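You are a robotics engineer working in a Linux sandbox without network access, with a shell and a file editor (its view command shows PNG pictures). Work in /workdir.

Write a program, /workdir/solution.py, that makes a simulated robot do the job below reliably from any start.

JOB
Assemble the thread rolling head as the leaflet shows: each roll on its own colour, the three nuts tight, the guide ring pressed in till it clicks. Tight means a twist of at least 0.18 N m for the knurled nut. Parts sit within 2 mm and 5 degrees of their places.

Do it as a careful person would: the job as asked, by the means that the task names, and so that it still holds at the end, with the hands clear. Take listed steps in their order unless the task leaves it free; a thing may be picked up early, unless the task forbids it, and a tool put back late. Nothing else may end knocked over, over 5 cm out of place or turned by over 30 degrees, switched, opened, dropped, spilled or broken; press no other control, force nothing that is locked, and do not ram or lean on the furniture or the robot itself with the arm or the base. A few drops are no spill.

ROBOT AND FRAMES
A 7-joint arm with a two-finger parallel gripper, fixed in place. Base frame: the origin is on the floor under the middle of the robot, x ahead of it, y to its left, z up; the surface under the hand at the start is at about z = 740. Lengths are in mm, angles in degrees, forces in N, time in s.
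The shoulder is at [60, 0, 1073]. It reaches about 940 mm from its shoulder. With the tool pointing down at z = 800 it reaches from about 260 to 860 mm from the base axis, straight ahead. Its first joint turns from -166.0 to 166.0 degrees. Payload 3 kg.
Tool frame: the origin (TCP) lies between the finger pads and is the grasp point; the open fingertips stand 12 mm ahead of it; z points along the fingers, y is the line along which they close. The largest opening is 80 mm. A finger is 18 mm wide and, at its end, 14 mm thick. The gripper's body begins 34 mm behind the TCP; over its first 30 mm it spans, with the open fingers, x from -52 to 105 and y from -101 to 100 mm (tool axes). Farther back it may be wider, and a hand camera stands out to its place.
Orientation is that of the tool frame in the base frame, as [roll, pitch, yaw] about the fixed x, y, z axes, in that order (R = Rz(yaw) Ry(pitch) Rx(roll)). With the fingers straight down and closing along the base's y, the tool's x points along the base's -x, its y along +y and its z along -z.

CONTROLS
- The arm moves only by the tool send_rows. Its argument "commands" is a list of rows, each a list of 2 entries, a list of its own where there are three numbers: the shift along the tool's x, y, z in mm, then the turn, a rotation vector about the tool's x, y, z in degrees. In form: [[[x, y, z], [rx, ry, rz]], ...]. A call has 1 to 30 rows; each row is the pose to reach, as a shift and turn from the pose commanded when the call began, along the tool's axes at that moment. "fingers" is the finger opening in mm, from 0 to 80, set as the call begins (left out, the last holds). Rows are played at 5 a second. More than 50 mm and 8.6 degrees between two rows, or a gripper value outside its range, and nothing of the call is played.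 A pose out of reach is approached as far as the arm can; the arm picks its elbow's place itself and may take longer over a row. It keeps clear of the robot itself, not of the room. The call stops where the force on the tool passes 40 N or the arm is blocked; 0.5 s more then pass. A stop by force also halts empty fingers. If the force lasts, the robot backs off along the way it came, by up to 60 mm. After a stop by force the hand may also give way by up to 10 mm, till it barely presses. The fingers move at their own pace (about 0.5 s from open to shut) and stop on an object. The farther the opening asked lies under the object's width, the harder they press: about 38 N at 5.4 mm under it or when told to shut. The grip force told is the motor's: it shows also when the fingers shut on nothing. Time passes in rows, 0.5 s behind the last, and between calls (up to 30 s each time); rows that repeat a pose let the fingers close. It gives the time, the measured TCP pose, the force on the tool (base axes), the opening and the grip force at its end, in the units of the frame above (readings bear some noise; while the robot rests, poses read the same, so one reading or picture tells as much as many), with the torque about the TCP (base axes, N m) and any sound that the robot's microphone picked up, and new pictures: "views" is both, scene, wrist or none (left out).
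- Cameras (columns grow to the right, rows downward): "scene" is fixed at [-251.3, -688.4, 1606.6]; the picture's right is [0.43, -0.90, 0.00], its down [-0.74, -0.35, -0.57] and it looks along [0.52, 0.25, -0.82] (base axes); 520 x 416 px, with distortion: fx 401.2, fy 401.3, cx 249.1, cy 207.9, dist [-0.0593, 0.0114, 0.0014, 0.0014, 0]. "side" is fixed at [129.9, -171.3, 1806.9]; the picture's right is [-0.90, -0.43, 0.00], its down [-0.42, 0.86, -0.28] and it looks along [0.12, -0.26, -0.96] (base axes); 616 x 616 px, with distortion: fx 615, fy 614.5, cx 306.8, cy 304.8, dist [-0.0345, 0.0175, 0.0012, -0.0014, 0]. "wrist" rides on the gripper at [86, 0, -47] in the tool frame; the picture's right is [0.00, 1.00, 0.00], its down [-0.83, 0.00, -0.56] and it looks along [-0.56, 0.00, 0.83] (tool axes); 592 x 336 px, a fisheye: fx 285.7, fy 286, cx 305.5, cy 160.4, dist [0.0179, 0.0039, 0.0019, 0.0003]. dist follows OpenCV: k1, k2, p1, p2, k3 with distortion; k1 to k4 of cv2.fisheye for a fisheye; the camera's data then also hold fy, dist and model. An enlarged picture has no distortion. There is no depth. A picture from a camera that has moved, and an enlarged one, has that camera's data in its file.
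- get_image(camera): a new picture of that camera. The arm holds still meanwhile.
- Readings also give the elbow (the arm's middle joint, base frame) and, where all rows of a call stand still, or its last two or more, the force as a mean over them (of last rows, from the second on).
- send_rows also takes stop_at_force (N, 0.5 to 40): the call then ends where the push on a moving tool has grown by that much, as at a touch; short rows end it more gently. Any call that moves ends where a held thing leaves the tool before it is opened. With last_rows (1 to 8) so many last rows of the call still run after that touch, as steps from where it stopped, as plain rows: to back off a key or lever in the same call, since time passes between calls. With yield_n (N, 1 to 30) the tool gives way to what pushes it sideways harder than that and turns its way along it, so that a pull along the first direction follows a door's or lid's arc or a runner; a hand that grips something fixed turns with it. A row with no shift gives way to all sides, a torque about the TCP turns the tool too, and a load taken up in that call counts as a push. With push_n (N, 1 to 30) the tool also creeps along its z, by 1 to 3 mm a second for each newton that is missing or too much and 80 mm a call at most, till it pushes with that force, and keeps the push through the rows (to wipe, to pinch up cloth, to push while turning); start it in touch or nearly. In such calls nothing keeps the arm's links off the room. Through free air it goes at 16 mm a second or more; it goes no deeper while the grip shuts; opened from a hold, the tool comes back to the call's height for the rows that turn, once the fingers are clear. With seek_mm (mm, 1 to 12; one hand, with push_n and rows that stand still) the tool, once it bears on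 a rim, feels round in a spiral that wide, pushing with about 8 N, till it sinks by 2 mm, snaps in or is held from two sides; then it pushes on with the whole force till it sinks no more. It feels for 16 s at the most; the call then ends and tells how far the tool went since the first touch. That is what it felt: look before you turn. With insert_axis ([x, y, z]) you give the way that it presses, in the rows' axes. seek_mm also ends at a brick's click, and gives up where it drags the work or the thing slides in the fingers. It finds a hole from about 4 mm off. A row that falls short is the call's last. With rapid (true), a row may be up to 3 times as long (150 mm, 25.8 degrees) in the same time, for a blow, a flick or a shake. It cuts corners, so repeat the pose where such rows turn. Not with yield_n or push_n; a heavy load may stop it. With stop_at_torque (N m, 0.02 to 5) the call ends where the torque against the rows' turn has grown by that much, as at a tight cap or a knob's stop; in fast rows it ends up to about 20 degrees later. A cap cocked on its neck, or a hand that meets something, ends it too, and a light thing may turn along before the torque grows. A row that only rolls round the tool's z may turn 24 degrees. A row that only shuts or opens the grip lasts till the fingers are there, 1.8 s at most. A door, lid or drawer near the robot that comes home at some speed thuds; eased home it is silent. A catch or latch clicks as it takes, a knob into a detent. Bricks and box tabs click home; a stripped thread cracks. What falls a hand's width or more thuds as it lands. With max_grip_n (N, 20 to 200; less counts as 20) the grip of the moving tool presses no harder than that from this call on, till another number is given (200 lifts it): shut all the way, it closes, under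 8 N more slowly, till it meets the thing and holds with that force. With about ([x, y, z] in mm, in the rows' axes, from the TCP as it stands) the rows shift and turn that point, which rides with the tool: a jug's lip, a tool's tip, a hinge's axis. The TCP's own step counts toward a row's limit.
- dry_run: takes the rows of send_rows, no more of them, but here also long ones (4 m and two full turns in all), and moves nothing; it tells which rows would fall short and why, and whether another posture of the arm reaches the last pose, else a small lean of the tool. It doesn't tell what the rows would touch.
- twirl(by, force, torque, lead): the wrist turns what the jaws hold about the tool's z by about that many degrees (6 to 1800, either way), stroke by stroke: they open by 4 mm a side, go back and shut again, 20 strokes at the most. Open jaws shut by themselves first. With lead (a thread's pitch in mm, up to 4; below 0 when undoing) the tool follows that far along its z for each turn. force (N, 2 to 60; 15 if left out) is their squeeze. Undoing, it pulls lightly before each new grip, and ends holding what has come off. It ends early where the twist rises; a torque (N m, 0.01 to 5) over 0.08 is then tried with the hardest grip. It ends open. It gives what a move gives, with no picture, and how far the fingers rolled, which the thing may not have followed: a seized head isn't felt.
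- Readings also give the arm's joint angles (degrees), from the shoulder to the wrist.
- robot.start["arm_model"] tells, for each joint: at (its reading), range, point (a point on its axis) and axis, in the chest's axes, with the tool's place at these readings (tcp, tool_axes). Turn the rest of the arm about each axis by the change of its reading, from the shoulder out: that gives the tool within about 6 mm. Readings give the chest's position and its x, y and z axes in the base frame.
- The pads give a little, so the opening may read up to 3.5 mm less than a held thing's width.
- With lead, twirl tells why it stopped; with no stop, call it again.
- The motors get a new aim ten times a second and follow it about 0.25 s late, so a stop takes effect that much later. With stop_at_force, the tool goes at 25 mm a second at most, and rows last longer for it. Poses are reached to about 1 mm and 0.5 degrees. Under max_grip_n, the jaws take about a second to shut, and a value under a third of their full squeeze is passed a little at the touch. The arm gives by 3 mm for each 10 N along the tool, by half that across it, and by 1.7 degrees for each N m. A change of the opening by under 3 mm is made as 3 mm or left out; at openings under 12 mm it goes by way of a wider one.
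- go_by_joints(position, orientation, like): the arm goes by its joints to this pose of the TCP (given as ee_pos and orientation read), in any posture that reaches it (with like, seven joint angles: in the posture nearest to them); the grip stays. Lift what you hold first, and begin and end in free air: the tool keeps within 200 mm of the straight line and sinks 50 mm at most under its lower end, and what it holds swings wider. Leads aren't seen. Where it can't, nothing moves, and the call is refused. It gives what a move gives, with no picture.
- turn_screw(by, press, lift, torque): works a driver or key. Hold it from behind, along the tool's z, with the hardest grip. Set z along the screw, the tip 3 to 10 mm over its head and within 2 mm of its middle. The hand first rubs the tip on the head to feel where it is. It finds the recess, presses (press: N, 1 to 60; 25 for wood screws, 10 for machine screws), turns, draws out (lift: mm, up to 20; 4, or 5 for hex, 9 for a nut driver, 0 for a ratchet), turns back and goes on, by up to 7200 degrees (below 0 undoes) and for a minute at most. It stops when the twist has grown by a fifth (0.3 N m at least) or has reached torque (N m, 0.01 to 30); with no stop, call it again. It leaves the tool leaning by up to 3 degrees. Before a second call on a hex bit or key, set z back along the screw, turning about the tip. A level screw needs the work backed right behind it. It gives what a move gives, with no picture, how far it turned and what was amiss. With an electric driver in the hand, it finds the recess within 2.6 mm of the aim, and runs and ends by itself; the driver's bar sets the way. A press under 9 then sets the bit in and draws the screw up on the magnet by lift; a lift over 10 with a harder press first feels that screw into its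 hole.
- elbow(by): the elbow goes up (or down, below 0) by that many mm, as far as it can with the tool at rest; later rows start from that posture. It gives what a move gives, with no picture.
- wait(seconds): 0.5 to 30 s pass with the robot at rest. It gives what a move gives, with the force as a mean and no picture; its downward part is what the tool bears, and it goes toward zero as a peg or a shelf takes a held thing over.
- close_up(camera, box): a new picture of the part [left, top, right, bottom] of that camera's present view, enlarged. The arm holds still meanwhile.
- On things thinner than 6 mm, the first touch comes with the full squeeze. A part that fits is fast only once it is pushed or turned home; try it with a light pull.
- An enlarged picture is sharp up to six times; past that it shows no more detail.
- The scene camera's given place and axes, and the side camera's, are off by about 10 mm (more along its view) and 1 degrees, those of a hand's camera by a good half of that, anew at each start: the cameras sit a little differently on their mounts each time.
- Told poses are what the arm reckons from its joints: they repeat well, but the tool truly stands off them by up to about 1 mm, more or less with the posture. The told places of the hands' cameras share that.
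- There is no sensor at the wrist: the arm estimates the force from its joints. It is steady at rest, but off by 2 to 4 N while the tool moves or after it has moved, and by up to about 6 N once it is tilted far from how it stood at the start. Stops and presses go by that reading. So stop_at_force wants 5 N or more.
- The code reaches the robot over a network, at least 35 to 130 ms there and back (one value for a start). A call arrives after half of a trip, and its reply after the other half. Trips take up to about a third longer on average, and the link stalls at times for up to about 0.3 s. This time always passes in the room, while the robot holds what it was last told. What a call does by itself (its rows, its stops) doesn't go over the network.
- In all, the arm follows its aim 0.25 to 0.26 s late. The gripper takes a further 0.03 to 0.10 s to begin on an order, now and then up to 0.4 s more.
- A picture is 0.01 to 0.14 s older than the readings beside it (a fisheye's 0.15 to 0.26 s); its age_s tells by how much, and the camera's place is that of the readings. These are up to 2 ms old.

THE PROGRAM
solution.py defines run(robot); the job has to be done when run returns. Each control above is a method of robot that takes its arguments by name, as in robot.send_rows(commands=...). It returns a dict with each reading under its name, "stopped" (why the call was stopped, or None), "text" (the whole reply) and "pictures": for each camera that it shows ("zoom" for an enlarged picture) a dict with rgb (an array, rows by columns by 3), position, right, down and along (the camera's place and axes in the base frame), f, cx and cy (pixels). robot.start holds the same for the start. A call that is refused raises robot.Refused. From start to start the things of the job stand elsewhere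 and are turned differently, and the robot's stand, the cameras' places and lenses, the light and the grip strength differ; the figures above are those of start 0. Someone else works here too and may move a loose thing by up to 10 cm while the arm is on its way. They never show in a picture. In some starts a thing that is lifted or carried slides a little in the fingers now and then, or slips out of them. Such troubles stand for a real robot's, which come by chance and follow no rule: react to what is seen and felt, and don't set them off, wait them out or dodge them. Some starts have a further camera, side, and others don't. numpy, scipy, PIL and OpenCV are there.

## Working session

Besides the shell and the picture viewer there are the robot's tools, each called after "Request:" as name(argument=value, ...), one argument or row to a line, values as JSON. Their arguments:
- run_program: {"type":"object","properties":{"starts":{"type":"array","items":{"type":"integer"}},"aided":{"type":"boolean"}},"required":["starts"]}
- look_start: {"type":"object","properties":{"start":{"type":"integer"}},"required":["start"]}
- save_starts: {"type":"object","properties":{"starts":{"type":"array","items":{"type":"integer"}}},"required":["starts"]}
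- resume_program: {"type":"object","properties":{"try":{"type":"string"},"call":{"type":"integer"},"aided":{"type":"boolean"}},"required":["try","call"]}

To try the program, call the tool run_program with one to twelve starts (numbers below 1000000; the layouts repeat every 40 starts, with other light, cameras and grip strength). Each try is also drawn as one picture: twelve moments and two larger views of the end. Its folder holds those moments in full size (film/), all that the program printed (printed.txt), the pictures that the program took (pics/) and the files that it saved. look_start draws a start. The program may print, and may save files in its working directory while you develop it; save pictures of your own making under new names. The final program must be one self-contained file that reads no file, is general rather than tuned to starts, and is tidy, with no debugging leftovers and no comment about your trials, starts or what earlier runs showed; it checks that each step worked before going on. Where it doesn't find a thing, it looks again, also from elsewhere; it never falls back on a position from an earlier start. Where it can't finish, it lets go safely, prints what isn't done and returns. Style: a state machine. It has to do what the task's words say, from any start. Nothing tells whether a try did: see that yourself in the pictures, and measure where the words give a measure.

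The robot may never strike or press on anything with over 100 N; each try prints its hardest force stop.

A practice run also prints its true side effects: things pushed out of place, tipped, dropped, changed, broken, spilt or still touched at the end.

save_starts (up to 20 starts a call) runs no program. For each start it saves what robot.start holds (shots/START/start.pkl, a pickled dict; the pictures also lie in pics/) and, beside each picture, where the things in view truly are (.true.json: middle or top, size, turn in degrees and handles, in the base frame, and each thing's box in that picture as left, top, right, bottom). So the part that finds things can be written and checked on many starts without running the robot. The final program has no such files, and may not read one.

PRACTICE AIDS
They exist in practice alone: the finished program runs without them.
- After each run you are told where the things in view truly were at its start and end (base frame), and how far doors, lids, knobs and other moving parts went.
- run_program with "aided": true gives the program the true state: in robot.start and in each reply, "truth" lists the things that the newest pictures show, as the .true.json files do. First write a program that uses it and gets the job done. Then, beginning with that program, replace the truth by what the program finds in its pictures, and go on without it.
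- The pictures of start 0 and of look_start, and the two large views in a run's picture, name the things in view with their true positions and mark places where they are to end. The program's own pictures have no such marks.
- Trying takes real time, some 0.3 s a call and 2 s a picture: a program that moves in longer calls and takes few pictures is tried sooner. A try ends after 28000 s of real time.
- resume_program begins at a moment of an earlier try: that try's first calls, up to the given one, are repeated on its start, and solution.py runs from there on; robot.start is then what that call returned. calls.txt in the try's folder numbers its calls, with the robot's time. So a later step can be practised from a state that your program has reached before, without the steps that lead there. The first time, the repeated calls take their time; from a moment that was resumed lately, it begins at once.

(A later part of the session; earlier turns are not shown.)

Request:
run_program(
  starts=[438,478,400,401,402,403,404,405,406,407,408,409],
  aided=false,
)

```text
start 438: the program ran to its end; ended at 1391 s after 676 calls; force stops 0; side effects: none; picture: runs/044_start438/film.png
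truly, at the start (base frame, mm): roll spindle middle [397.0, 377.0, 763.0], turned -3.0 degrees; bronze bush middle [180.0, 456.0, 753.0], turned 36.0 degrees; red thread roll middle [377.0, 140.0, 753.0], turned 14.0 degrees; spacer sleeve middle [531.0, -19.0, 753.0], turned 65.0 degrees; roll spindle middle [438.0, 418.0, 763.0], turned 71.0 degrees; bronze bush middle [390.0, 218.0, 753.0], turned -17.0 degrees; yellow thread roll middle [252.0, 243.0, 753.0], turned 14.0 degrees; spacer sleeve middle [554.0, 94.0, 753.0], turned 82.0 degrees; roll spindle middle [116.0, 510.0, 763.0], turned 13.0 degrees; bronze bush middle [427.0, 193.0, 753.0], turned 148.0 degrees; blue thread roll middle [309.0, 309.0, 753.0], turned -6.0 degrees; spacer sleeve middle [667.0, -65.0, 753.0], turned 62.0 degrees; head plate middle [660.0, 138.0, 748.0], turned -14.0 degrees; knurled nut middle [856.0, 338.0, 748.0], turned -120.0 degrees; knurled nut middle [768.0, 253.0, 748.0], turned -37.0 degrees; knurled nut middle [638.0, 283.0, 748.0], turned 160.0 degrees
truly, at the end (base frame, mm): roll spindle middle [465.0, 267.0, 819.0], turned 91.0 degrees; bronze bush middle [479.0, 322.0, 823.0], turned -19.0 degrees; red thread roll middle [464.0, 267.0, 823.0], turned 54.0 degrees; spacer sleeve middle [525.0, 326.0, 823.0], turned 89.0 degrees; roll spindle middle [479.0, 322.0, 819.0], turned -130.0 degrees; bronze bush middle [464.0, 267.0, 823.0], turned 94.0 degrees; yellow thread roll middle [479.0, 322.0, 823.0], turned 5.0 degrees; spacer sleeve middle [502.0, 239.0, 823.0], turned 157.0 degrees; roll spindle middle [520.0, 281.0, 820.0], turned 73.0 degrees; bronze bush middle [520.0, 281.0, 823.0], turned -175.0 degrees; blue thread roll middle [520.0, 281.0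, 823.0], turned 0.0 degrees; spacer sleeve middle [438.0, 303.0, 823.0], turned -148.0 degrees; head plate middle [494.0, 297.0, 845.0], turned -45.0 degrees; knurled nut middle [438.0, 303.0, 852.0], turned 136.0 degrees; knurled nut middle [525.0, 327.0, 852.0], turned -73.0 degrees; knurled nut middle [501.0, 240.0, 852.0], turned 11.0 degrees
carry: stopped in row 5: the held thing left the tool; the commanded pose is now the measured one
grip: the fingers do not hold the bronze bush
carry: stopped in row 14: the held thing left the tool; the commanded pose is now the measured one
The head is assembled.

start 478: the program ran to its end; ended at 1431 s after 665 calls; force stops 0; side effects: none; picture: runs/044_start478/film.png
truly, at the start (base frame, mm): roll spindle middle [397.0, 377.0, 763.0], turned -3.0 degrees; bronze bush middle [180.0, 456.0, 753.0], turned 36.0 degrees; red thread roll middle [377.0, 140.0, 753.0], turned 14.0 degrees; spacer sleeve middle [531.0, -19.0, 753.0], turned 65.0 degrees; roll spindle middle [438.0, 418.0, 763.0], turned 71.0 degrees; bronze bush middle [390.0, 218.0, 753.0], turned -17.0 degrees; yellow thread roll middle [252.0, 243.0, 753.0], turned 14.0 degrees; spacer sleeve middle [554.0, 94.0, 753.0], turned 82.0 degrees; roll spindle middle [116.0, 510.0, 763.0], turned 13.0 degrees; bronze bush middle [427.0, 193.0, 753.0], turned 148.0 degrees; blue thread roll middle [309.0, 309.0, 753.0], turned -6.0 degrees; spacer sleeve middle [667.0, -65.0, 753.0], turned 62.0 degrees; head plate middle [660.0, 138.0, 748.0], turned -14.0 degrees; knurled nut middle [856.0, 338.0, 748.0], turned -120.0 degrees; knurled nut middle [768.0, 253.0, 748.0], turned -37.0 degrees; knurled nut middle [638.0, 283.0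, 748.0], turned 160.0 degrees
truly, at the end (base frame, mm): roll spindle middle [464.0, 267.0, 820.0], turned 92.0 degrees; bronze bush middle [479.0, 322.0, 823.0], turned -141.0 degrees; red thread roll middle [464.0, 267.0, 823.0], turned 54.0 degrees; spacer sleeve middle [525.0, 327.0, 823.0], turned 90.0 degrees; roll spindle middle [479.0, 322.0, 820.0], turned -169.0 degrees; bronze bush middle [520.0, 281.0, 823.0], turned 56.0 degrees; yellow thread roll middle [480.0, 322.0, 823.0], turned 2.0 degrees; spacer sleeve middle [501.0, 240.0, 823.0], turned 157.0 degrees; roll spindle middle [520.0, 281.0, 819.0], turned 59.0 degrees; bronze bush middle [464.0, 267.0, 823.0], turned -144.0 degrees; blue thread roll middle [520.0, 281.0, 823.0], turned 0.0 degrees; spacer sleeve middle [437.0, 303.0, 823.0], turned -148.0 degrees; head plate middle [495.0, 296.0, 845.0], turned -45.0 degrees; knurled nut middle [438.0, 303.0, 852.0], turned 132.0 degrees; knurled nut middle [525.0, 327.0, 852.0], turned -76.0 degrees; knurled nut middle [501.0, 240.0, 852.0], turned 8.0 degrees
carry: stopped in row 4: the held thing left the tool; the commanded pose is now the measured one
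relay: stopped in row 6: the held thing left the tool; the commanded pose is now the measured one
approach: the bronze bush is not where it was
carry: stopped in row 11: the held thing left the tool; the commanded pose is now the measured one
The head is assembled.

start 400: the program ran to its end; ended at 1042 s after 423 calls; force stops 0; side effects: head sleeve0 on the floor; picture: runs/044_start400/film.png
truly, at the start (base frame, mm): roll spindle middle [525.0, -423.0, 763.0], turned 14.0 degrees; bronze bush middle [395.0, -532.0, 753.0], turned 31.0 degrees; red thread roll middle [183.0, -311.0, 753.0], turned 100.0 degrees; spacer sleeve middle [153.0, -491.0, 753.0], turned 92.0 degrees; roll spindle middle [560.0, -116.0, 763.0], turned -8.0 degrees; bronze bush middle [328.0, -564.0, 753.0], turned 53.0 degrees; yellow thread roll middle [380.0, -182.0, 753.0], turned 165.0 degrees; spacer sleeve middle [-29.0, -533.0, 753.0], turned 85.0 degrees; roll spindle middle [419.0, -493.0, 763.0], turned 48.0 degrees; bronze bush middle [497.0, -230.0, 753.0], turned 173.0 degrees; blue thread roll middle [279.0, -262.0, 753.0], turned -169.0 degrees; spacer sleeve middle [201.0, -588.0, 753.0], turned -144.0 degrees; head plate middle [122.0, -676.0, 748.0], turned 62.0 degrees; knurled nut middle [139.0, -542.0, 748.0], turned 119.0 degrees; knurled nut middle [-81.0, -567.0, 748.0], turned 178.0 degrees; knurled nut middle [199.0, -748.0, 748.0], turned 99.0 degrees
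truly, at the end (base frame, mm): roll spindle middle [246.0, -484.0, 819.0], turned -11.0 degrees; bronze bush middle [245.0, -484.0, 823.0], turned 56.0 degrees; red thread roll middle [232.0, -429.0, 823.0], turned 65.0 degrees; spacer sleeve middle [-691.0, -655.0, 8.0], turned 167.0 degrees; roll spindle middle [286.0, -444.0, 819.0], turned -58.0 degrees; bronze bush middle [231.0, -429.0, 823.0], turned -172.0 degrees; yellow thread roll middle [287.0, -444.0, 823.0], turned 165.0 degrees; spacer sleeve middle [291.0, -490.0, 823.0], turned 120.0 degrees; roll spindle middle [231.0, -429.0, 819.0], turned 63.0 degrees; bronze bush middle [287.0, -444.0, 823.0], turned 134.0 degrees; blue thread roll middle [245.0, -484.0, 823.0], turned 176.0 degrees; spacer sleeve middle [205.0, -466.0, 823.0], turned -164.0 degrees; head plate middle [122.0, -676.0, 748.0], turned 62.0 degrees; knurled nut middle [139.0, -542.0, 748.0], turned 119.0 degrees; knurled nut middle [-81.0, -567.0, 748.0], turned 178.0 degrees; knurled nut middle [199.0, -748.0, 748.0], turned 99.0 degrees
relay: stopped in row 7: the held thing left the tool; the commanded pose is now the measured one
draw_near: the arm falls short
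Not done; still to be fitted: spacer sleeve, head plate, knurled nut, knurled nut, knurled nut, guide ring

start 401: the program ran to its end; ended at 820 s after 442 calls; force stops 0; side effects: none; picture: runs/044_start401/film.png
truly, at the start (base frame, mm): roll spindle middle [557.0, 522.0, 763.0], turned -33.0 degrees; bronze bush middle [272.0, 430.0, 753.0], turned 153.0 degrees; red thread roll middle [264.0, 511.0, 753.0], turned 117.0 degrees; spacer sleeve middle [604.0, 200.0, 753.0], turned 10.0 degrees; roll spindle middle [410.0, 738.0, 763.0], turned 42.0 degrees; bronze bush middle [224.0, 612.0, 753.0], turned 77.0 degrees; yellow thread roll middle [132.0, 591.0, 753.0], turned -23.0 degrees; spacer sleeve middle [489.0, 134.0, 753.0], turned -167.0 degrees; roll spindle middle [188.0, 647.0, 763.0], turned -161.0 degrees; bronze bush middle [334.0, 709.0, 753.0], turned -70.0 degrees; blue thread roll middle [195.0, 405.0, 753.0], turned -89.0 degrees; spacer sleeve middle [597.0, 305.0, 753.0], turned -40.0 degrees; head plate middle [340.0, 236.0, 748.0], turned 79.0 degrees; knurled nut middle [656.0, 54.0, 748.0], turned 94.0 degrees; knurled nut middle [690.0, 159.0, 748.0], turned -152.0 degrees; knurled nut middle [627.0, 360.0, 748.0], turned -110.0 degrees
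truly, at the end (base frame, mm): roll spindle middle [429.0, 373.0, 819.0], turned -63.0 degrees; bronze bush middle [429.0, 372.0, 823.0], turned 148.0 degrees; red thread roll middle [430.0, 373.0, 823.0], turned 112.0 degrees; spacer sleeve middle [489.0, 433.0, 823.0], turned 15.0 degrees; roll spindle middle [484.0, 387.0, 819.0], turned 0.0 degrees; bronze bush middle [484.0, 387.0, 823.0], turned 32.0 degrees; yellow thread roll middle [444.0, 428.0, 823.0], turned -48.0 degrees; spacer sleeve middle [402.0, 410.0, 823.0], turned 143.0 degrees; roll spindle middle [444.0, 428.0, 820.0], turned 169.0 degrees; bronze bush middle [444.0, 428.0, 823.0], turned -116.0 degrees; blue thread roll middle [485.0, 387.0, 823.0], turned -134.0 degrees; spacer sleeve middle [466.0, 346.0, 823.0], turned 57.0 degrees; head plate middle [444.0, 399.0, 845.0], turned 75.0 degrees; knurled nut middle [402.0, 409.0, 852.0], turned 71.0 degrees; knurled nut middle [489.0, 433.0, 852.0], turned -159.0 degrees; knurled nut middle [466.0, 346.0, 852.0], turned -115.0 degrees
The head is assembled.

start 402: the program ran to its end; ended at 935 s after 497 calls; force stops 1, the hardest at 40 N; side effects: none; picture: runs/044_start402/film.png
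truly, at the start (base frame, mm): roll spindle middle [306.0, 178.0, 763.0], turned 92.0 degrees; bronze bush middle [568.0, 156.0, 753.0], turned -17.0 degrees; red thread roll middle [469.0, 453.0, 753.0], turned 73.0 degrees; spacer sleeve middle [335.0, 248.0, 753.0], turned 162.0 degrees; roll spindle middle [323.0, 379.0, 763.0], turned 163.0 degrees; bronze bush middle [255.0, 433.0, 753.0], turned -30.0 degrees; yellow thread roll middle [192.0, 411.0, 753.0], turned -23.0 degrees; spacer sleeve middle [808.0, 236.0, 753.0], turned -97.0 degrees; roll spindle middle [201.0, 557.0, 763.0], turned -126.0 degrees; bronze bush middle [224.0, 635.0, 753.0], turned -21.0 degrees; blue thread roll middle [287.0, 324.0, 753.0], turned 125.0 degrees; spacer sleeve middle [716.0, 103.0, 753.0], turned -41.0 degrees; head plate middle [748.0, -34.0, 748.0], turned -27.0 degrees; knurled nut middle [725.0, 297.0, 748.0], turned -12.0 degrees; knurled nut middle [587.0, -28.0, 748.0], turned 69.0 degrees; knurled nut middle [615.0, 94.0, 748.0], turned 39.0 degrees
truly, at the end (base frame, mm): roll spindle middle [520.0, 281.0, 820.0], turned 70.0 degrees; bronze bush middle [465.0, 267.0, 823.0], turned 3.0 degrees; red thread roll middle [465.0, 267.0, 823.0], turned 98.0 degrees; spacer sleeve middle [502.0, 240.0, 823.0], turned -145.0 degrees; roll spindle middle [464.0, 267.0, 819.0], turned 134.0 degrees; bronze bush middle [520.0, 281.0, 823.0], turned 5.0 degrees; yellow thread roll middle [480.0, 322.0, 823.0], turned -23.0 degrees; spacer sleeve middle [438.0, 304.0, 823.0], turned -148.0 degrees; roll spindle middle [480.0, 322.0, 819.0], turned -166.0 degrees; bronze bush middle [480.0, 322.0, 823.0], turned -64.0 degrees; blue thread roll middle [520.0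, 281.0, 823.0], turned 94.0 degrees; spacer sleeve middle [525.0, 327.0, 823.0], turned -27.0 degrees; head plate middle [494.0, 296.0, 845.0], turned -45.0 degrees; knurled nut middle [525.0, 327.0, 852.0], turned 59.0 degrees; knurled nut middle [438.0, 303.0, 852.0], turned 173.0 degrees; knurled nut middle [501.0, 240.0, 852.0], turned 36.0 degrees
carry: stopped in row 11: the held thing left the tool; the commanded pose is now the measured one
carry: stopped in row 5: the held thing left the tool; the commanded pose is now the measured one
The head is assembled.

start 403: the program ran to its end; ended at 886 s after 483 calls; force stops 0; side effects: none; picture: runs/044_start403/film.png
truly, at the start (base frame, mm): roll spindle middle [283.0, 224.0, 763.0], turned 81.0 degrees; bronze bush middle [266.0, 309.0, 753.0], turned -68.0 degrees; red thread roll middle [490.0, 442.0, 753.0], turned 154.0 degrees; spacer sleeve middle [481.0, 38.0, 753.0], turned 131.0 degrees; roll spindle middle [409.0, 380.0, 763.0], turned 137.0 degrees; bronze bush middle [206.0, 433.0, 753.0], turned -55.0 degrees; yellow thread roll middle [136.0, 491.0, 753.0], turned -81.0 degrees; spacer sleeve middle [547.0, 163.0, 753.0], turned 110.0 degrees; roll spindle middle [300.0, 409.0, 763.0], turned 72.0 degrees; bronze bush middle [240.0, 405.0, 753.0], turned -142.0 degrees; blue thread roll middle [597.0, 349.0, 753.0], turned 117.0 degrees; spacer sleeve middle [574.0, 219.0, 753.0], turned 115.0 degrees; head plate middle [611.0, 95.0, 748.0], turned -47.0 degrees; knurled nut middle [754.0, 152.0, 748.0], turned 55.0 degrees; knurled nut middle [738.0, -84.0, 748.0], turned 128.0 degrees; knurled nut middle [868.0, 118.0, 748.0], turned 106.0 degrees
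truly, at the end (base frame, mm): roll spindle middle [520.0, 281.0, 820.0], turned 46.0 degrees; bronze bush middle [465.0, 266.0, 823.0], turned -39.0 degrees; red thread roll middle [465.0, 267.0, 823.0], turned -171.0 degrees; spacer sleeve middle [525.0, 326.0, 823.0], turned 151.0 degrees; roll spindle middle [465.0, 267.0, 819.0], turned -148.0 degrees; bronze bush middle [480.0, 322.0, 823.0], turned -105.0 degrees; yellow thread roll middle [479.0, 322.0, 823.0], turned -91.0 degrees; spacer sleeve middle [502.0, 239.0, 823.0], turned 105.0 degrees; roll spindle middle [479.0, 322.0, 820.0], turned 47.0 degrees; bronze bush middle [519.0, 281.0, 823.0], turned 179.0 degrees; blue thread roll middle [519.0, 281.0, 823.0], turned -48.0 degrees; spacer sleeve middle [438.0, 303.0, 823.0], turned -88.0 degrees; head plate middle [494.0, 296.0, 845.0], turned -45.0 degrees; knurled nut middle [501.0, 240.0, 852.0], turned 42.0 degrees; knurled nut middle [438.0, 303.0, 852.0], turned 120.0 degrees; knurled nut middle [525.0, 327.0, 852.0], turned 81.0 degrees
grip: the fingers do not hold the spacer sleeve
The head is assembled.

start 404: the program ran to its end; ended at 1109 s after 559 calls; force stops 0; side effects: none; picture: runs/044_start404/film.png
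truly, at the start (base frame, mm): roll spindle middle [375.0, 380.0, 763.0], turned -99.0 degrees; bronze bush middle [260.0, 416.0, 753.0], turned 176.0 degrees; red thread roll middle [383.0, 216.0, 753.0], turned -178.0 degrees; spacer sleeve middle [608.0, 30.0, 753.0], turned 163.0 degrees; roll spindle middle [239.0, 520.0, 763.0], turned 67.0 degrees; bronze bush middle [339.0, 520.0, 753.0], turned 58.0 degrees; yellow thread roll middle [459.0, 308.0, 753.0], turned 167.0 degrees; spacer sleeve middle [798.0, 218.0, 753.0], turned -74.0 degrees; roll spindle middle [722.0, 120.0, 763.0], turned -53.0 degrees; bronze bush middle [530.0, 374.0, 753.0], turned -69.0 degrees; blue thread roll middle [319.0, 342.0, 753.0], turned -122.0 degrees; spacer sleeve middle [798.0, 276.0, 753.0], turned -151.0 degrees; head plate middle [930.0, 153.0, 748.0], turned -114.0 degrees; knurled nut middle [591.0, 106.0, 748.0], turned -69.0 degrees; knurled nut middle [798.0, 73.0, 748.0], turned -81.0 degrees; knurled nut middle [737.0, 194.0, 748.0], turned 29.0 degrees
truly, at the end (base frame, mm): roll spindle middle [585.0, 287.0, 820.0], turned -166.0 degrees; bronze bush middle [585.0, 287.0, 823.0], turned -53.0 degrees; red thread roll middle [571.0, 232.0, 823.0], turned -153.0 degrees; spacer sleeve middle [544.0, 268.0, 823.0], turned -57.0 degrees; roll spindle middle [626.0, 246.0, 820.0], turned 127.0 degrees; bronze bush middle [626.0, 246.0, 823.0], turned -93.0 degrees; yellow thread roll middle [585.0, 287.0, 823.0], turned -35.0 degrees; spacer sleeve middle [631.0, 292.0, 823.0], turned -63.0 degrees; roll spindle middle [571.0, 232.0, 820.0], turned -28.0 degrees; bronze bush middle [571.0, 232.0, 823.0], turned 91.0 degrees; blue thread roll middle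 [626.0, 246.0, 823.0], turned -152.0 degrees; spacer sleeve middle [607.0, 205.0, 823.0], turned -92.0 degrees; head plate middle [586.0, 257.0, 845.0], turned 75.0 degrees; knurled nut middle [607.0, 204.0, 852.0], turned -94.0 degrees; knurled nut middle [544.0, 268.0, 852.0], turned -100.0 degrees; knurled nut middle [631.0, 291.0, 852.0], turned -66.0 degrees
carry: stopped in row 10: the held thing left the tool; the commanded pose is now the measured one
approach: the bronze bush is not where it was
carry: stopped in row 5: the held thing left the tool; the commanded pose is now the measured one
carry: stopped in row 5: the held thing left the tool; the commanded pose is now the measured one
carry: stopped in row 5: the held thing left the tool; the commanded pose is now the measured one
The head is assembled.

start 405: the program ran to its end; ended at 857 s after 447 calls; force stops 0; side effects: none; picture: runs/044_start405/film.png
truly, at the start (base frame, mm): roll spindle middle [377.0, 430.0, 763.0], turned 107.0 degrees; bronze bush middle [559.0, 2.0, 753.0], turned -178.0 degrees; red thread roll middle [150.0, 395.0, 753.0], turned -86.0 degrees; spacer sleeve middle [678.0, 283.0, 753.0], turned 130.0 degrees; roll spindle middle [479.0, 354.0, 763.0], turned 66.0 degrees; bronze bush middle [548.0, 413.0, 753.0], turned 13.0 degrees; yellow thread roll middle [357.0, 227.0, 753.0], turned 135.0 degrees; spacer sleeve middle [788.0, 22.0, 753.0], turned -97.0 degrees; roll spindle middle [424.0, 251.0, 763.0], turned -125.0 degrees; bronze bush middle [337.0, 572.0, 753.0], turned 86.0 degrees; blue thread roll middle [599.0, 345.0, 753.0], turned -16.0 degrees; spacer sleeve middle [720.0, -194.0, 753.0], turned 37.0 degrees; head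 plate middle [715.0, 164.0, 748.0], turned -136.0 degrees; knurled nut middle [652.0, 24.0, 748.0], turned 51.0 degrees; knurled nut middle [803.0, -82.0, 748.0], turned 132.0 degrees; knurled nut middle [662.0, -109.0, 748.0], turned 8.0 degrees
truly, at the end (base frame, mm): roll spindle middle [550.0, 251.0, 820.0], turned 83.0 degrees; bronze bush middle [591.0, 210.0, 823.0], turned -152.0 degrees; red thread roll middle [536.0, 196.0, 823.0], turned -176.0 degrees; spacer sleeve middle [572.0, 168.0, 823.0], turned 30.0 degrees; roll spindle middle [590.0, 210.0, 819.0], turned 26.0 degrees; bronze bush middle [536.0, 196.0, 823.0], turned -67.0 degrees; yellow thread roll middle [551.0, 251.0, 823.0], turned -151.0 degrees; spacer sleeve middle [596.0, 256.0, 823.0], turned -72.0 degrees; roll spindle middle [535.0, 196.0, 819.0], turned -101.0 degrees; bronze bush middle [551.0, 251.0, 823.0], turned 46.0 degrees; blue thread roll middle [590.0, 211.0, 823.0], turned 174.0 degrees; spacer sleeve middle [508.0, 233.0, 823.0], turned 17.0 degrees; head plate middle [561.0, 210.0, 845.0], turned -165.0 degrees; knurled nut middle [572.0, 169.0, 852.0], turned 54.0 degrees; knurled nut middle [508.0, 233.0, 852.0], turned 124.0 degrees; knurled nut middle [595.0, 256.0, 852.0], turned 15.0 degrees
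The head is assembled.

start 406: the program ran to its end; ended at 897 s after 480 calls; force stops 0; side effects: none; picture: runs/044_start406/film.png
truly, at the start (base frame, mm): roll spindle middle [453.0, -68.0, 763.0], turned -137.0 degrees; bronze bush middle [538.0, 193.0, 753.0], turned -102.0 degrees; red thread roll middle [301.0, -164.0, 753.0], turned 5.0 degrees; spacer sleeve middle [413.0, -421.0, 753.0], turned -79.0 degrees; roll spindle middle [477.0, 118.0, 763.0], turned -123.0 degrees; bronze bush middle [624.0, -26.0, 753.0], turned 0.0 degrees; yellow thread roll middle [308.0, -53.0, 753.0], turned 6.0 degrees; spacer sleeve middle [318.0, -498.0, 753.0], turned 149.0 degrees; roll spindle middle [539.0, -61.0, 763.0], turned 3.0 degrees; bronze bush middle [364.0, -92.0, 753.0], turned -140.0 degrees; blue thread roll middle [630.0, -230.0, 753.0], turned 75.0 degrees; spacer sleeve middle [642.0, -523.0, 753.0], turned 128.0 degrees; head plate middle [593.0, -414.0, 748.0], turned -99.0 degrees; knurled nut middle [401.0, -359.0, 748.0], turned -37.0 degrees; knurled nut middle [727.0, -522.0, 748.0], turned -68.0 degrees; knurled nut middle [493.0, -330.0, 748.0], turned 109.0 degrees
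truly, at the end (base frame, mm): roll spindle middle [467.0, -190.0, 819.0], turned -72.0 degrees; red thread roll middle [467.0, -190.0, 823.0], turned 5.0 degrees; spacer sleeve middle [474.0, -235.0, 823.0], turned -168.0 degrees; roll spindle middle [517.0, -161.0, 819.0], turned -159.0 degrees; yellow thread roll middle [517.0, -162.0, 823.0], turned 15.0 degrees; spacer sleeve middle [552.0, -190.0, 823.0], turned -165.0 degrees; roll spindle middle [516.0, -219.0, 820.0], turned 93.0 degrees; bronze bush middle [467.0, -190.0, 823.0], turned 133.0 degrees; blue thread roll middle [517.0, -218.0, 823.0], turned -56.0 degrees; spacer sleeve middle [474.0, -145.0, 823.0], turned 88.0 degrees; head plate middle [509.0, -190.0, 845.0], turned -90.0 degrees; knurled nut middle [552.0, -190.0, 852.0], turned -45.0 degrees; knurled nut middle [474.0, -145.0, 852.0], turned -134.0 degrees; knurled nut middle [474.0, -235.0, 852.0], turned 2.0 degrees; flanged guide ring middle [500.0, -190.0, 854.0], turned -48.0 degrees; leaflet middle [787.0, -246.0, 873.0], turned -90.0 degrees
The head is assembled.

start 407: the program ran to its end; ended at 881 s after 470 calls; force stops 1, the hardest at 40 N; side effects: none; picture: runs/044_start407/film.png
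truly, at the start (base frame, mm): roll spindle middle [429.0, 526.0, 763.0], turned -178.0 degrees; bronze bush middle [292.0, 389.0, 753.0], turned -177.0 degrees; red thread roll middle [396.0, 363.0, 753.0], turned -35.0 degrees; spacer sleeve middle [415.0, 189.0, 753.0], turned 129.0 degrees; roll spindle middle [364.0, 217.0, 763.0], turned 8.0 degrees; bronze bush middle [486.0, 483.0, 753.0], turned 161.0 degrees; yellow thread roll middle [327.0, 585.0, 753.0], turned 157.0 degrees; spacer sleeve middle [611.0, 336.0, 753.0], turned -67.0 degrees; roll spindle middle [474.0, 412.0, 763.0], turned -138.0 degrees; bronze bush middle [348.0, 273.0, 753.0], turned -140.0 degrees; blue thread roll middle [179.0, 448.0, 753.0], turned -11.0 degrees; spacer sleeve middle [571.0, -43.0, 753.0], turned 48.0 degrees; head plate middle [488.0, 88.0, 748.0], turned 24.0 degrees; knurled nut middle [806.0, 22.0, 748.0], turned 108.0 degrees; knurled nut middle [690.0, -84.0, 748.0], turned -118.0 degrees; knurled nut middle [704.0, 64.0, 748.0], turned -58.0 degrees
truly, at the end (base frame, mm): roll spindle middle [515.0, 287.0, 820.0], turned 157.0 degrees; bronze bush middle [515.0, 286.0, 823.0], turned 147.0 degrees; red thread roll middle [500.0, 232.0, 823.0], turned -51.0 degrees; spacer sleeve middle [561.0, 292.0, 823.0], turned 144.0 degrees; roll spindle middle [500.0, 231.0, 819.0], turned 2.0 degrees; bronze bush middle [555.0, 246.0, 823.0], turned 147.0 degrees; yellow thread roll middle [515.0, 286.0, 823.0], turned 163.0 degrees; spacer sleeve middle [536.0, 204.0, 823.0], turned -14.0 degrees; roll spindle middle [555.0, 246.0, 819.0], turned -158.0 degrees; bronze bush middle [500.0, 232.0, 823.0], turned -75.0 degrees; blue thread roll middle [555.0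, 246.0, 823.0], turned 101.0 degrees; spacer sleeve middle [473.0, 269.0, 823.0], turned -162.0 degrees; head plate middle [514.0, 258.0, 845.0], turned 75.0 degrees; knurled nut middle [560.0, 291.0, 852.0], turned 109.0 degrees; knurled nut middle [473.0, 268.0, 852.0], turned -128.0 degrees; knurled nut middle [537.0, 204.0, 852.0], turned -50.0 degrees
carry: stopped in row 4: the held thing left the tool; the commanded pose is now the measured one
The head is assembled.

start 408: the program ran to its end; ended at 898 s after 474 calls; force stops 0; side effects: none; picture: runs/044_start408/film.png
truly, at the start (base frame, mm): roll spindle middle [567.0, 493.0, 763.0], turned 158.0 degrees; bronze bush middle [421.0, 437.0, 753.0], turned -112.0 degrees; red thread roll middle [359.0, 561.0, 753.0], turned 42.0 degrees; spacer sleeve middle [502.0, 486.0, 753.0], turned 140.0 degrees; roll spindle middle [614.0, 470.0, 763.0], turned -119.0 degrees; bronze bush middle [341.0, 366.0, 753.0], turned 33.0 degrees; yellow thread roll middle [490.0, 308.0, 753.0], turned 49.0 degrees; spacer sleeve middle [823.0, 182.0, 753.0], turned 69.0 degrees; roll spindle middle [265.0, 597.0, 763.0], turned -13.0 degrees; bronze bush middle [425.0, 286.0, 753.0], turned 122.0 degrees; blue thread roll middle [635.0, 190.0, 753.0], turned -49.0 degrees; spacer sleeve middle [815.0, -44.0, 753.0], turned 31.0 degrees; head plate middle [823.0, 306.0, 748.0], turned -132.0 degrees; knurled nut middle [756.0, 62.0, 748.0], turned -152.0 degrees; knurled nut middle [555.0, 253.0, 748.0], turned -172.0 degrees; knurled nut middle [699.0, 249.0, 748.0], turned -86.0 degrees
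truly, at the end (base frame, mm): roll spindle middle [661.0, 352.0, 820.0], turned -127.0 degrees; bronze bush middle [662.0, 352.0, 823.0], turned -140.0 degrees; red thread roll middle [606.0, 338.0, 823.0], turned 42.0 degrees; spacer sleeve middle [643.0, 311.0, 823.0], turned 154.0 degrees; roll spindle middle [606.0, 337.0, 819.0], turned -159.0 degrees; bronze bush middle [620.0, 393.0, 823.0], turned 0.0 degrees; yellow thread roll middle [620.0, 393.0, 823.0], turned 90.0 degrees; spacer sleeve middle [667.0, 398.0, 823.0], turned 89.0 degrees; roll spindle middle [621.0, 393.0, 819.0], turned -49.0 degrees; bronze bush middle [606.0, 338.0, 823.0], turned 172.0 degrees; blue thread roll middle [662.0, 353.0, 823.0], turned -49.0 degrees; spacer sleeve middle [579.0, 374.0, 823.0], turned -179.0 degrees; head plate middle [632.0, 353.0, 845.0], turned -165.0 degrees; knurled nut middle [579.0, 374.0, 852.0], turned -175.0 degrees; knurled nut middle [643.0, 310.0, 852.0], turned 150.0 degrees; knurled nut middle [666.0, 397.0, 852.0], turned 170.0 degrees
carry: stopped in row 7: the held thing left the tool; the commanded pose is now the measured one
The head is assembled.

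start 409: the program ran to its end; ended at 1015 s after 517 calls; force stops 0; side effects: none; picture: runs/044_start409/film.png
truly, at the start (base frame, mm): roll spindle middle [282.0, 706.0, 763.0], turned -81.0 degrees; bronze bush middle [468.0, 598.0, 753.0], turned 120.0 degrees; red thread roll middle [197.0, 412.0, 753.0], turned 39.0 degrees; spacer sleeve middle [427.0, 625.0, 753.0], turned -81.0 degrees; roll spindle middle [368.0, 644.0, 763.0], turned -76.0 degrees; bronze bush middle [9.0, 766.0, 753.0], turned -69.0 degrees; yellow thread roll middle [-14.0, 663.0, 753.0], turned 79.0 degrees; spacer sleeve middle [535.0, 144.0, 753.0], turned -89.0 degrees; roll spindle middle [279.0, 769.0, 763.0], turned -155.0 degrees; bronze bush middle [87.0, 488.0, 753.0], turned -118.0 degrees; blue thread roll middle [140.0, 564.0, 753.0], turned 154.0 degrees; spacer sleeve middle [379.0, 306.0, 753.0], turned 15.0 degrees; head plate middle [468.0, 397.0, 748.0], turned -52.0 degrees; knurled nut middle [289.0, 357.0, 748.0], turned 70.0 degrees; knurled nut middle [363.0, 428.0, 748.0], turned -162.0 degrees; knurled nut middle [400.0, 169.0, 748.0], turned -166.0 degrees
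truly, at the end (base frame, mm): roll spindle middle [343.0, 529.0, 819.0], turned -61.0 degrees; bronze bush middle [288.0, 515.0, 823.0], turned 160.0 degrees; red thread roll middle [288.0, 514.0, 823.0], turned 29.0 degrees; spacer sleeve middle [324.0, 488.0, 823.0], turned -56.0 degrees; roll spindle middle [288.0, 514.0, 819.0], turned 154.0 degrees; bronze bush middle [302.0, 570.0, 823.0], turned -139.0 degrees; yellow thread roll middle [302.0, 570.0, 823.0], turned -142.0 degrees; spacer sleeve middle [261.0, 551.0, 823.0], turned 41.0 degrees; roll spindle middle [303.0, 570.0, 820.0], turned 179.0 degrees; bronze bush middle [343.0, 529.0, 823.0], turned -125.0 degrees; blue thread roll middle [343.0, 529.0, 823.0], turned 79.0 degrees; spacer sleeve middle [348.0, 575.0, 823.0], turned -5.0 degrees; head plate middle [317.0, 544.0, 845.0], turned -45.0 degrees; knurled nut middle [325.0, 487.0, 852.0], turned 115.0 degrees; knurled nut middle [261.0, 551.0, 852.0], turned -90.0 degrees; knurled nut middle [348.0, 574.0, 852.0], turned -162.0 degrees
carry: stopped in row 9: the held thing left the tool; the commanded pose is now the measured one
The head is assembled.
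```

```bash
cd /workdir && ls runs | tail -30 && ls runs/044_start400 && cat runs/044_start400/printed.txt && cmp solution.py final_2.py && wc solution.py
```

```text
036_start31
036_start32
036_start33
036_start34
036_start35
036_start36
036_start37
036_start38
036_start39
037_start38
038_start38
039_start38
040_start38
041_start38
042_start25
042_start34
042_start78
043_start78
044_start400
044_start401
044_start402
044_start403
044_start404
044_start405
044_start406
044_start407
044_start408
044_start409
044_start438
044_start478
calls.txt
film
film.png
pics
printed.txt
solution.py
relay: stopped in row 7: the held thing left the tool; the commanded pose is now the measured one
draw_near: the arm falls short
Not done; still to be fitted: spacer sleeve, head plate, knurled nut, knurled nut, knurled nut, guide ring
 1910 11128 93653 solution.py
```

View /workdir/runs/044_start400/film.png

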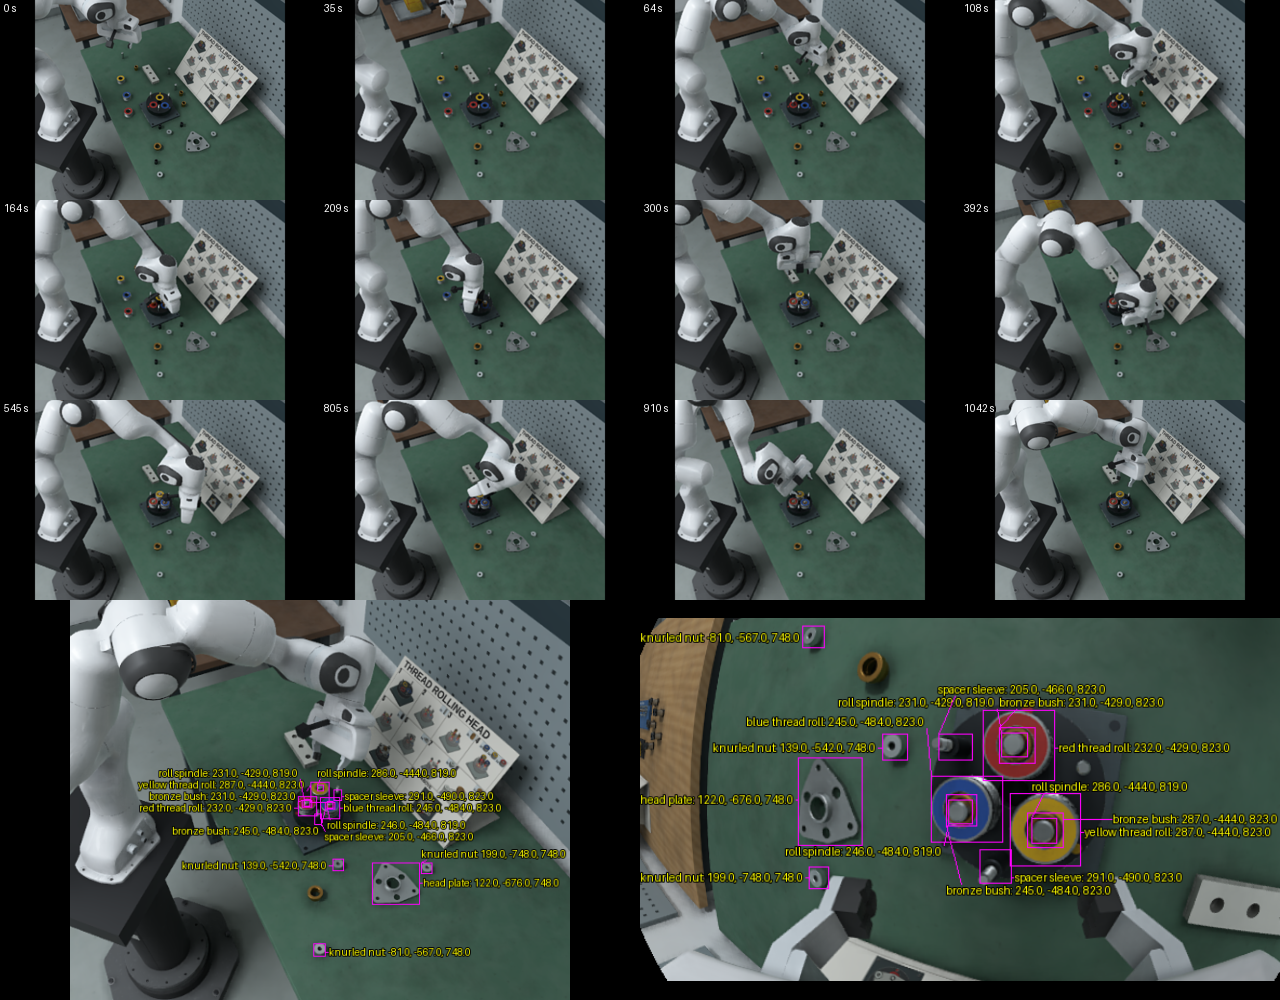

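```bash
cd /workdir && wc -l runs/044_start400/calls.txt && cut -c1-220 runs/044_start400/calls.txt | tail -150; ls runs/044_start400/pics | tail -80; ls runs/044_start400/film
```

```text
423 runs/044_start400/calls.txt
274 581.2 s close_up
275 582.8 s send_rows
276 583.8 s send_rows
277 588.3 s send_rows
278 591.7 s go_by_joints
279 594.0 s send_rows
280 594.0 s close_up
281 598.7 s send_rows
282 598.8 s close_up
283 603.5 s send_rows
284 603.6 s close_up
285 637.6 s send_rows
286 642.2 s send_rows
287 645.1 s send_rows
288 645.2 s close_up
289 646.4 s send_rows
290 647.3 s send_rows
291 650.4 s send_rows
292 652.0 s send_rows
293 653.1 s send_rows
294 654.3 s send_rows
295 654.3 s close_up
296 672.5 s send_rows
297 677.1 s send_rows
298 679.6 s send_rows
299 679.7 s close_up
300 681.4 s send_rows
301 682.3 s send_rows
302 685.4 s send_rows
303 687.0 s send_rows
304 688.1 s send_rows
305 689.3 s send_rows
306 689.3 s close_up
307 704.3 s send_rows
308 706.6 s send_rows
309 706.9 s close_up
310 708.5 s send_rows
311 709.5 s send_rows
312 712.6 s send_rows
313 714.2 s send_rows
314 715.3 s send_rows
315 716.5 s send_rows
316 716.5 s close_up
317 732.2 s send_rows
318 733.9 s send_rows
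319 734.0 s close_up
320 735.1 s send_rows
321 736.1 s send_rows
322 739.2 s send_rows
323 740.7 s send_rows
324 741.9 s send_rows
325 743.0 s send_rows
326 743.1 s close_up
327 756.0 s send_rows
328 756.0 s close_up
329 757.2 s send_rows
330 758.2 s send_rows
331 761.3 s send_rows
332 762.9 s send_rows
333 764.0 s send_rows
334 765.2 s send_rows
335 765.2 s close_up
336 780.3 s send_rows
337 780.3 s close_up
338 781.5 s send_rows
339 782.4 s send_rows
340 785.6 s send_rows
341 787.1 s send_rows
342 788.3 s send_rows
343 789.4 s send_rows
344 789.4 s close_up
345 805.4 s send_rows
346 805.5 s close_up
347 806.7 s send_rows
348 807.6 s send_rows
349 810.8 s send_rows
350 812.3 s send_rows
351 813.5 s send_rows
352 814.6 s send_rows
353 814.6 s close_up
354 835.7 s send_rows
355 835.7 s close_up
356 836.9 s send_rows
357 837.8 s send_rows
358 841.0 s send_rows
359 842.5 s send_rows
360 843.7 s send_rows
361 844.8 s send_rows
362 844.9 s close_up
363 858.0 s send_rows
364 859.1 s send_rows
365 859.1 s close_up
366 879.1 s send_rows
367 879.1 s close_up
368 880.3 s send_rows
369 881.2 s send_rows
370 884.4 s send_rows
371 885.9 s send_rows
372 887.1 s send_rows
373 888.2 s send_rows
374 888.3 s close_up
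375 909.9 s send_rows
376 910.0 s close_up
377 911.1 s send_rows
378 912.0 s send_rows
379 915.2 s send_rows
380 916.7 s send_rows
381 917.9 s send_rows
382 919.0 s send_rows
383 919.0 s close_up
384 937.0 s send_rows
385 939.4 s send_rows
386 942.3 s send_rows
387 946.9 s go_by_joints
388 950.6 s send_rows
389 950.7 s close_up
390 951.9 s send_rows
391 952.8 s send_rows
392 955.9 s send_rows
393 957.5 s send_rows
394 958.6 s send_rows
395 959.8 s send_rows
396 959.8 s close_up
397 977.6 s send_rows
398 979.8 s send_rows
399 983.1 s send_rows
400 987.6 s go_by_joints
401 991.4 s send_rows
402 991.4 s close_up
403 993.1 s send_rows
404 994.0 s send_rows
405 997.2 s send_rows
406 998.7 s send_rows
407 999.9 s send_rows
408 1001.0 s send_rows
409 1001.0 s close_up
410 1018.6 s send_rows
411 1020.7 s send_rows
412 1024.1 s send_rows
413 1028.5 s go_by_joints
414 1031.3 s send_rows
415 1031.3 s close_up
416 1033.0 s send_rows
417 1034.0 s send_rows
418 1037.1 s send_rows
419 1038.6 s send_rows
420 1039.8 s send_rows
421 1040.9 s send_rows
422 1041.0 s close_up
423 1042.2 s send_rows
282_zoom.json
282_zoom.png
284_zoom.json
284_zoom.png
286_zoom.json
286_zoom.png
293_zoom.json
293_zoom.png
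296_zoom.json
296_zoom.png
303_zoom.json
303_zoom.png
305_zoom.json
305_zoom.png
308_zoom.json
308_zoom.png
312_zoom.json
312_zoom.png
317_zoom.json
317_zoom.png
323_zoom.json
323_zoom.png
325_zoom.json
325_zoom.png
327_zoom.json
327_zoom.png
332_zoom.json
332_zoom.png
339_zoom.json
339_zoom.png
344_zoom.json
344_zoom.png
351_zoom.json
351_zoom.png
354_zoom.json
354_zoom.png
362_zoom.json
362_zoom.png
365_zoom.json
365_zoom.png
372_zoom.json
372_zoom.png
375_zoom.json
375_zoom.png
382_zoom.json
382_zoom.png
384_zoom.json
384_zoom.png
391_zoom.json
391_zoom.png
394_zoom.json
394_zoom.png
401_zoom.json
401_zoom.png
403_zoom.json
403_zoom.png
410_zoom.json
410_zoom.png
414_zoom.json
414_zoom.png
416_zoom.json
416_zoom.png
423_zoom.json
423_zoom.png
426_zoom.json
426_zoom.png
433_zoom.json
433_zoom.png
439_zoom.json
439_zoom.png
447_zoom.json
447_zoom.png
453_zoom.json
453_zoom.png
460_zoom.json
460_zoom.png
467_zoom.json
467_zoom.png
474_zoom.json
474_zoom.png
00_0s.png
01_35s.png
02_64s.png
03_108s.png
04_164s.png
05_209s.png
06_300s.png
07_392s.png
08_545s.png
09_805s.png
10_910s.png
11_1042s.png
```

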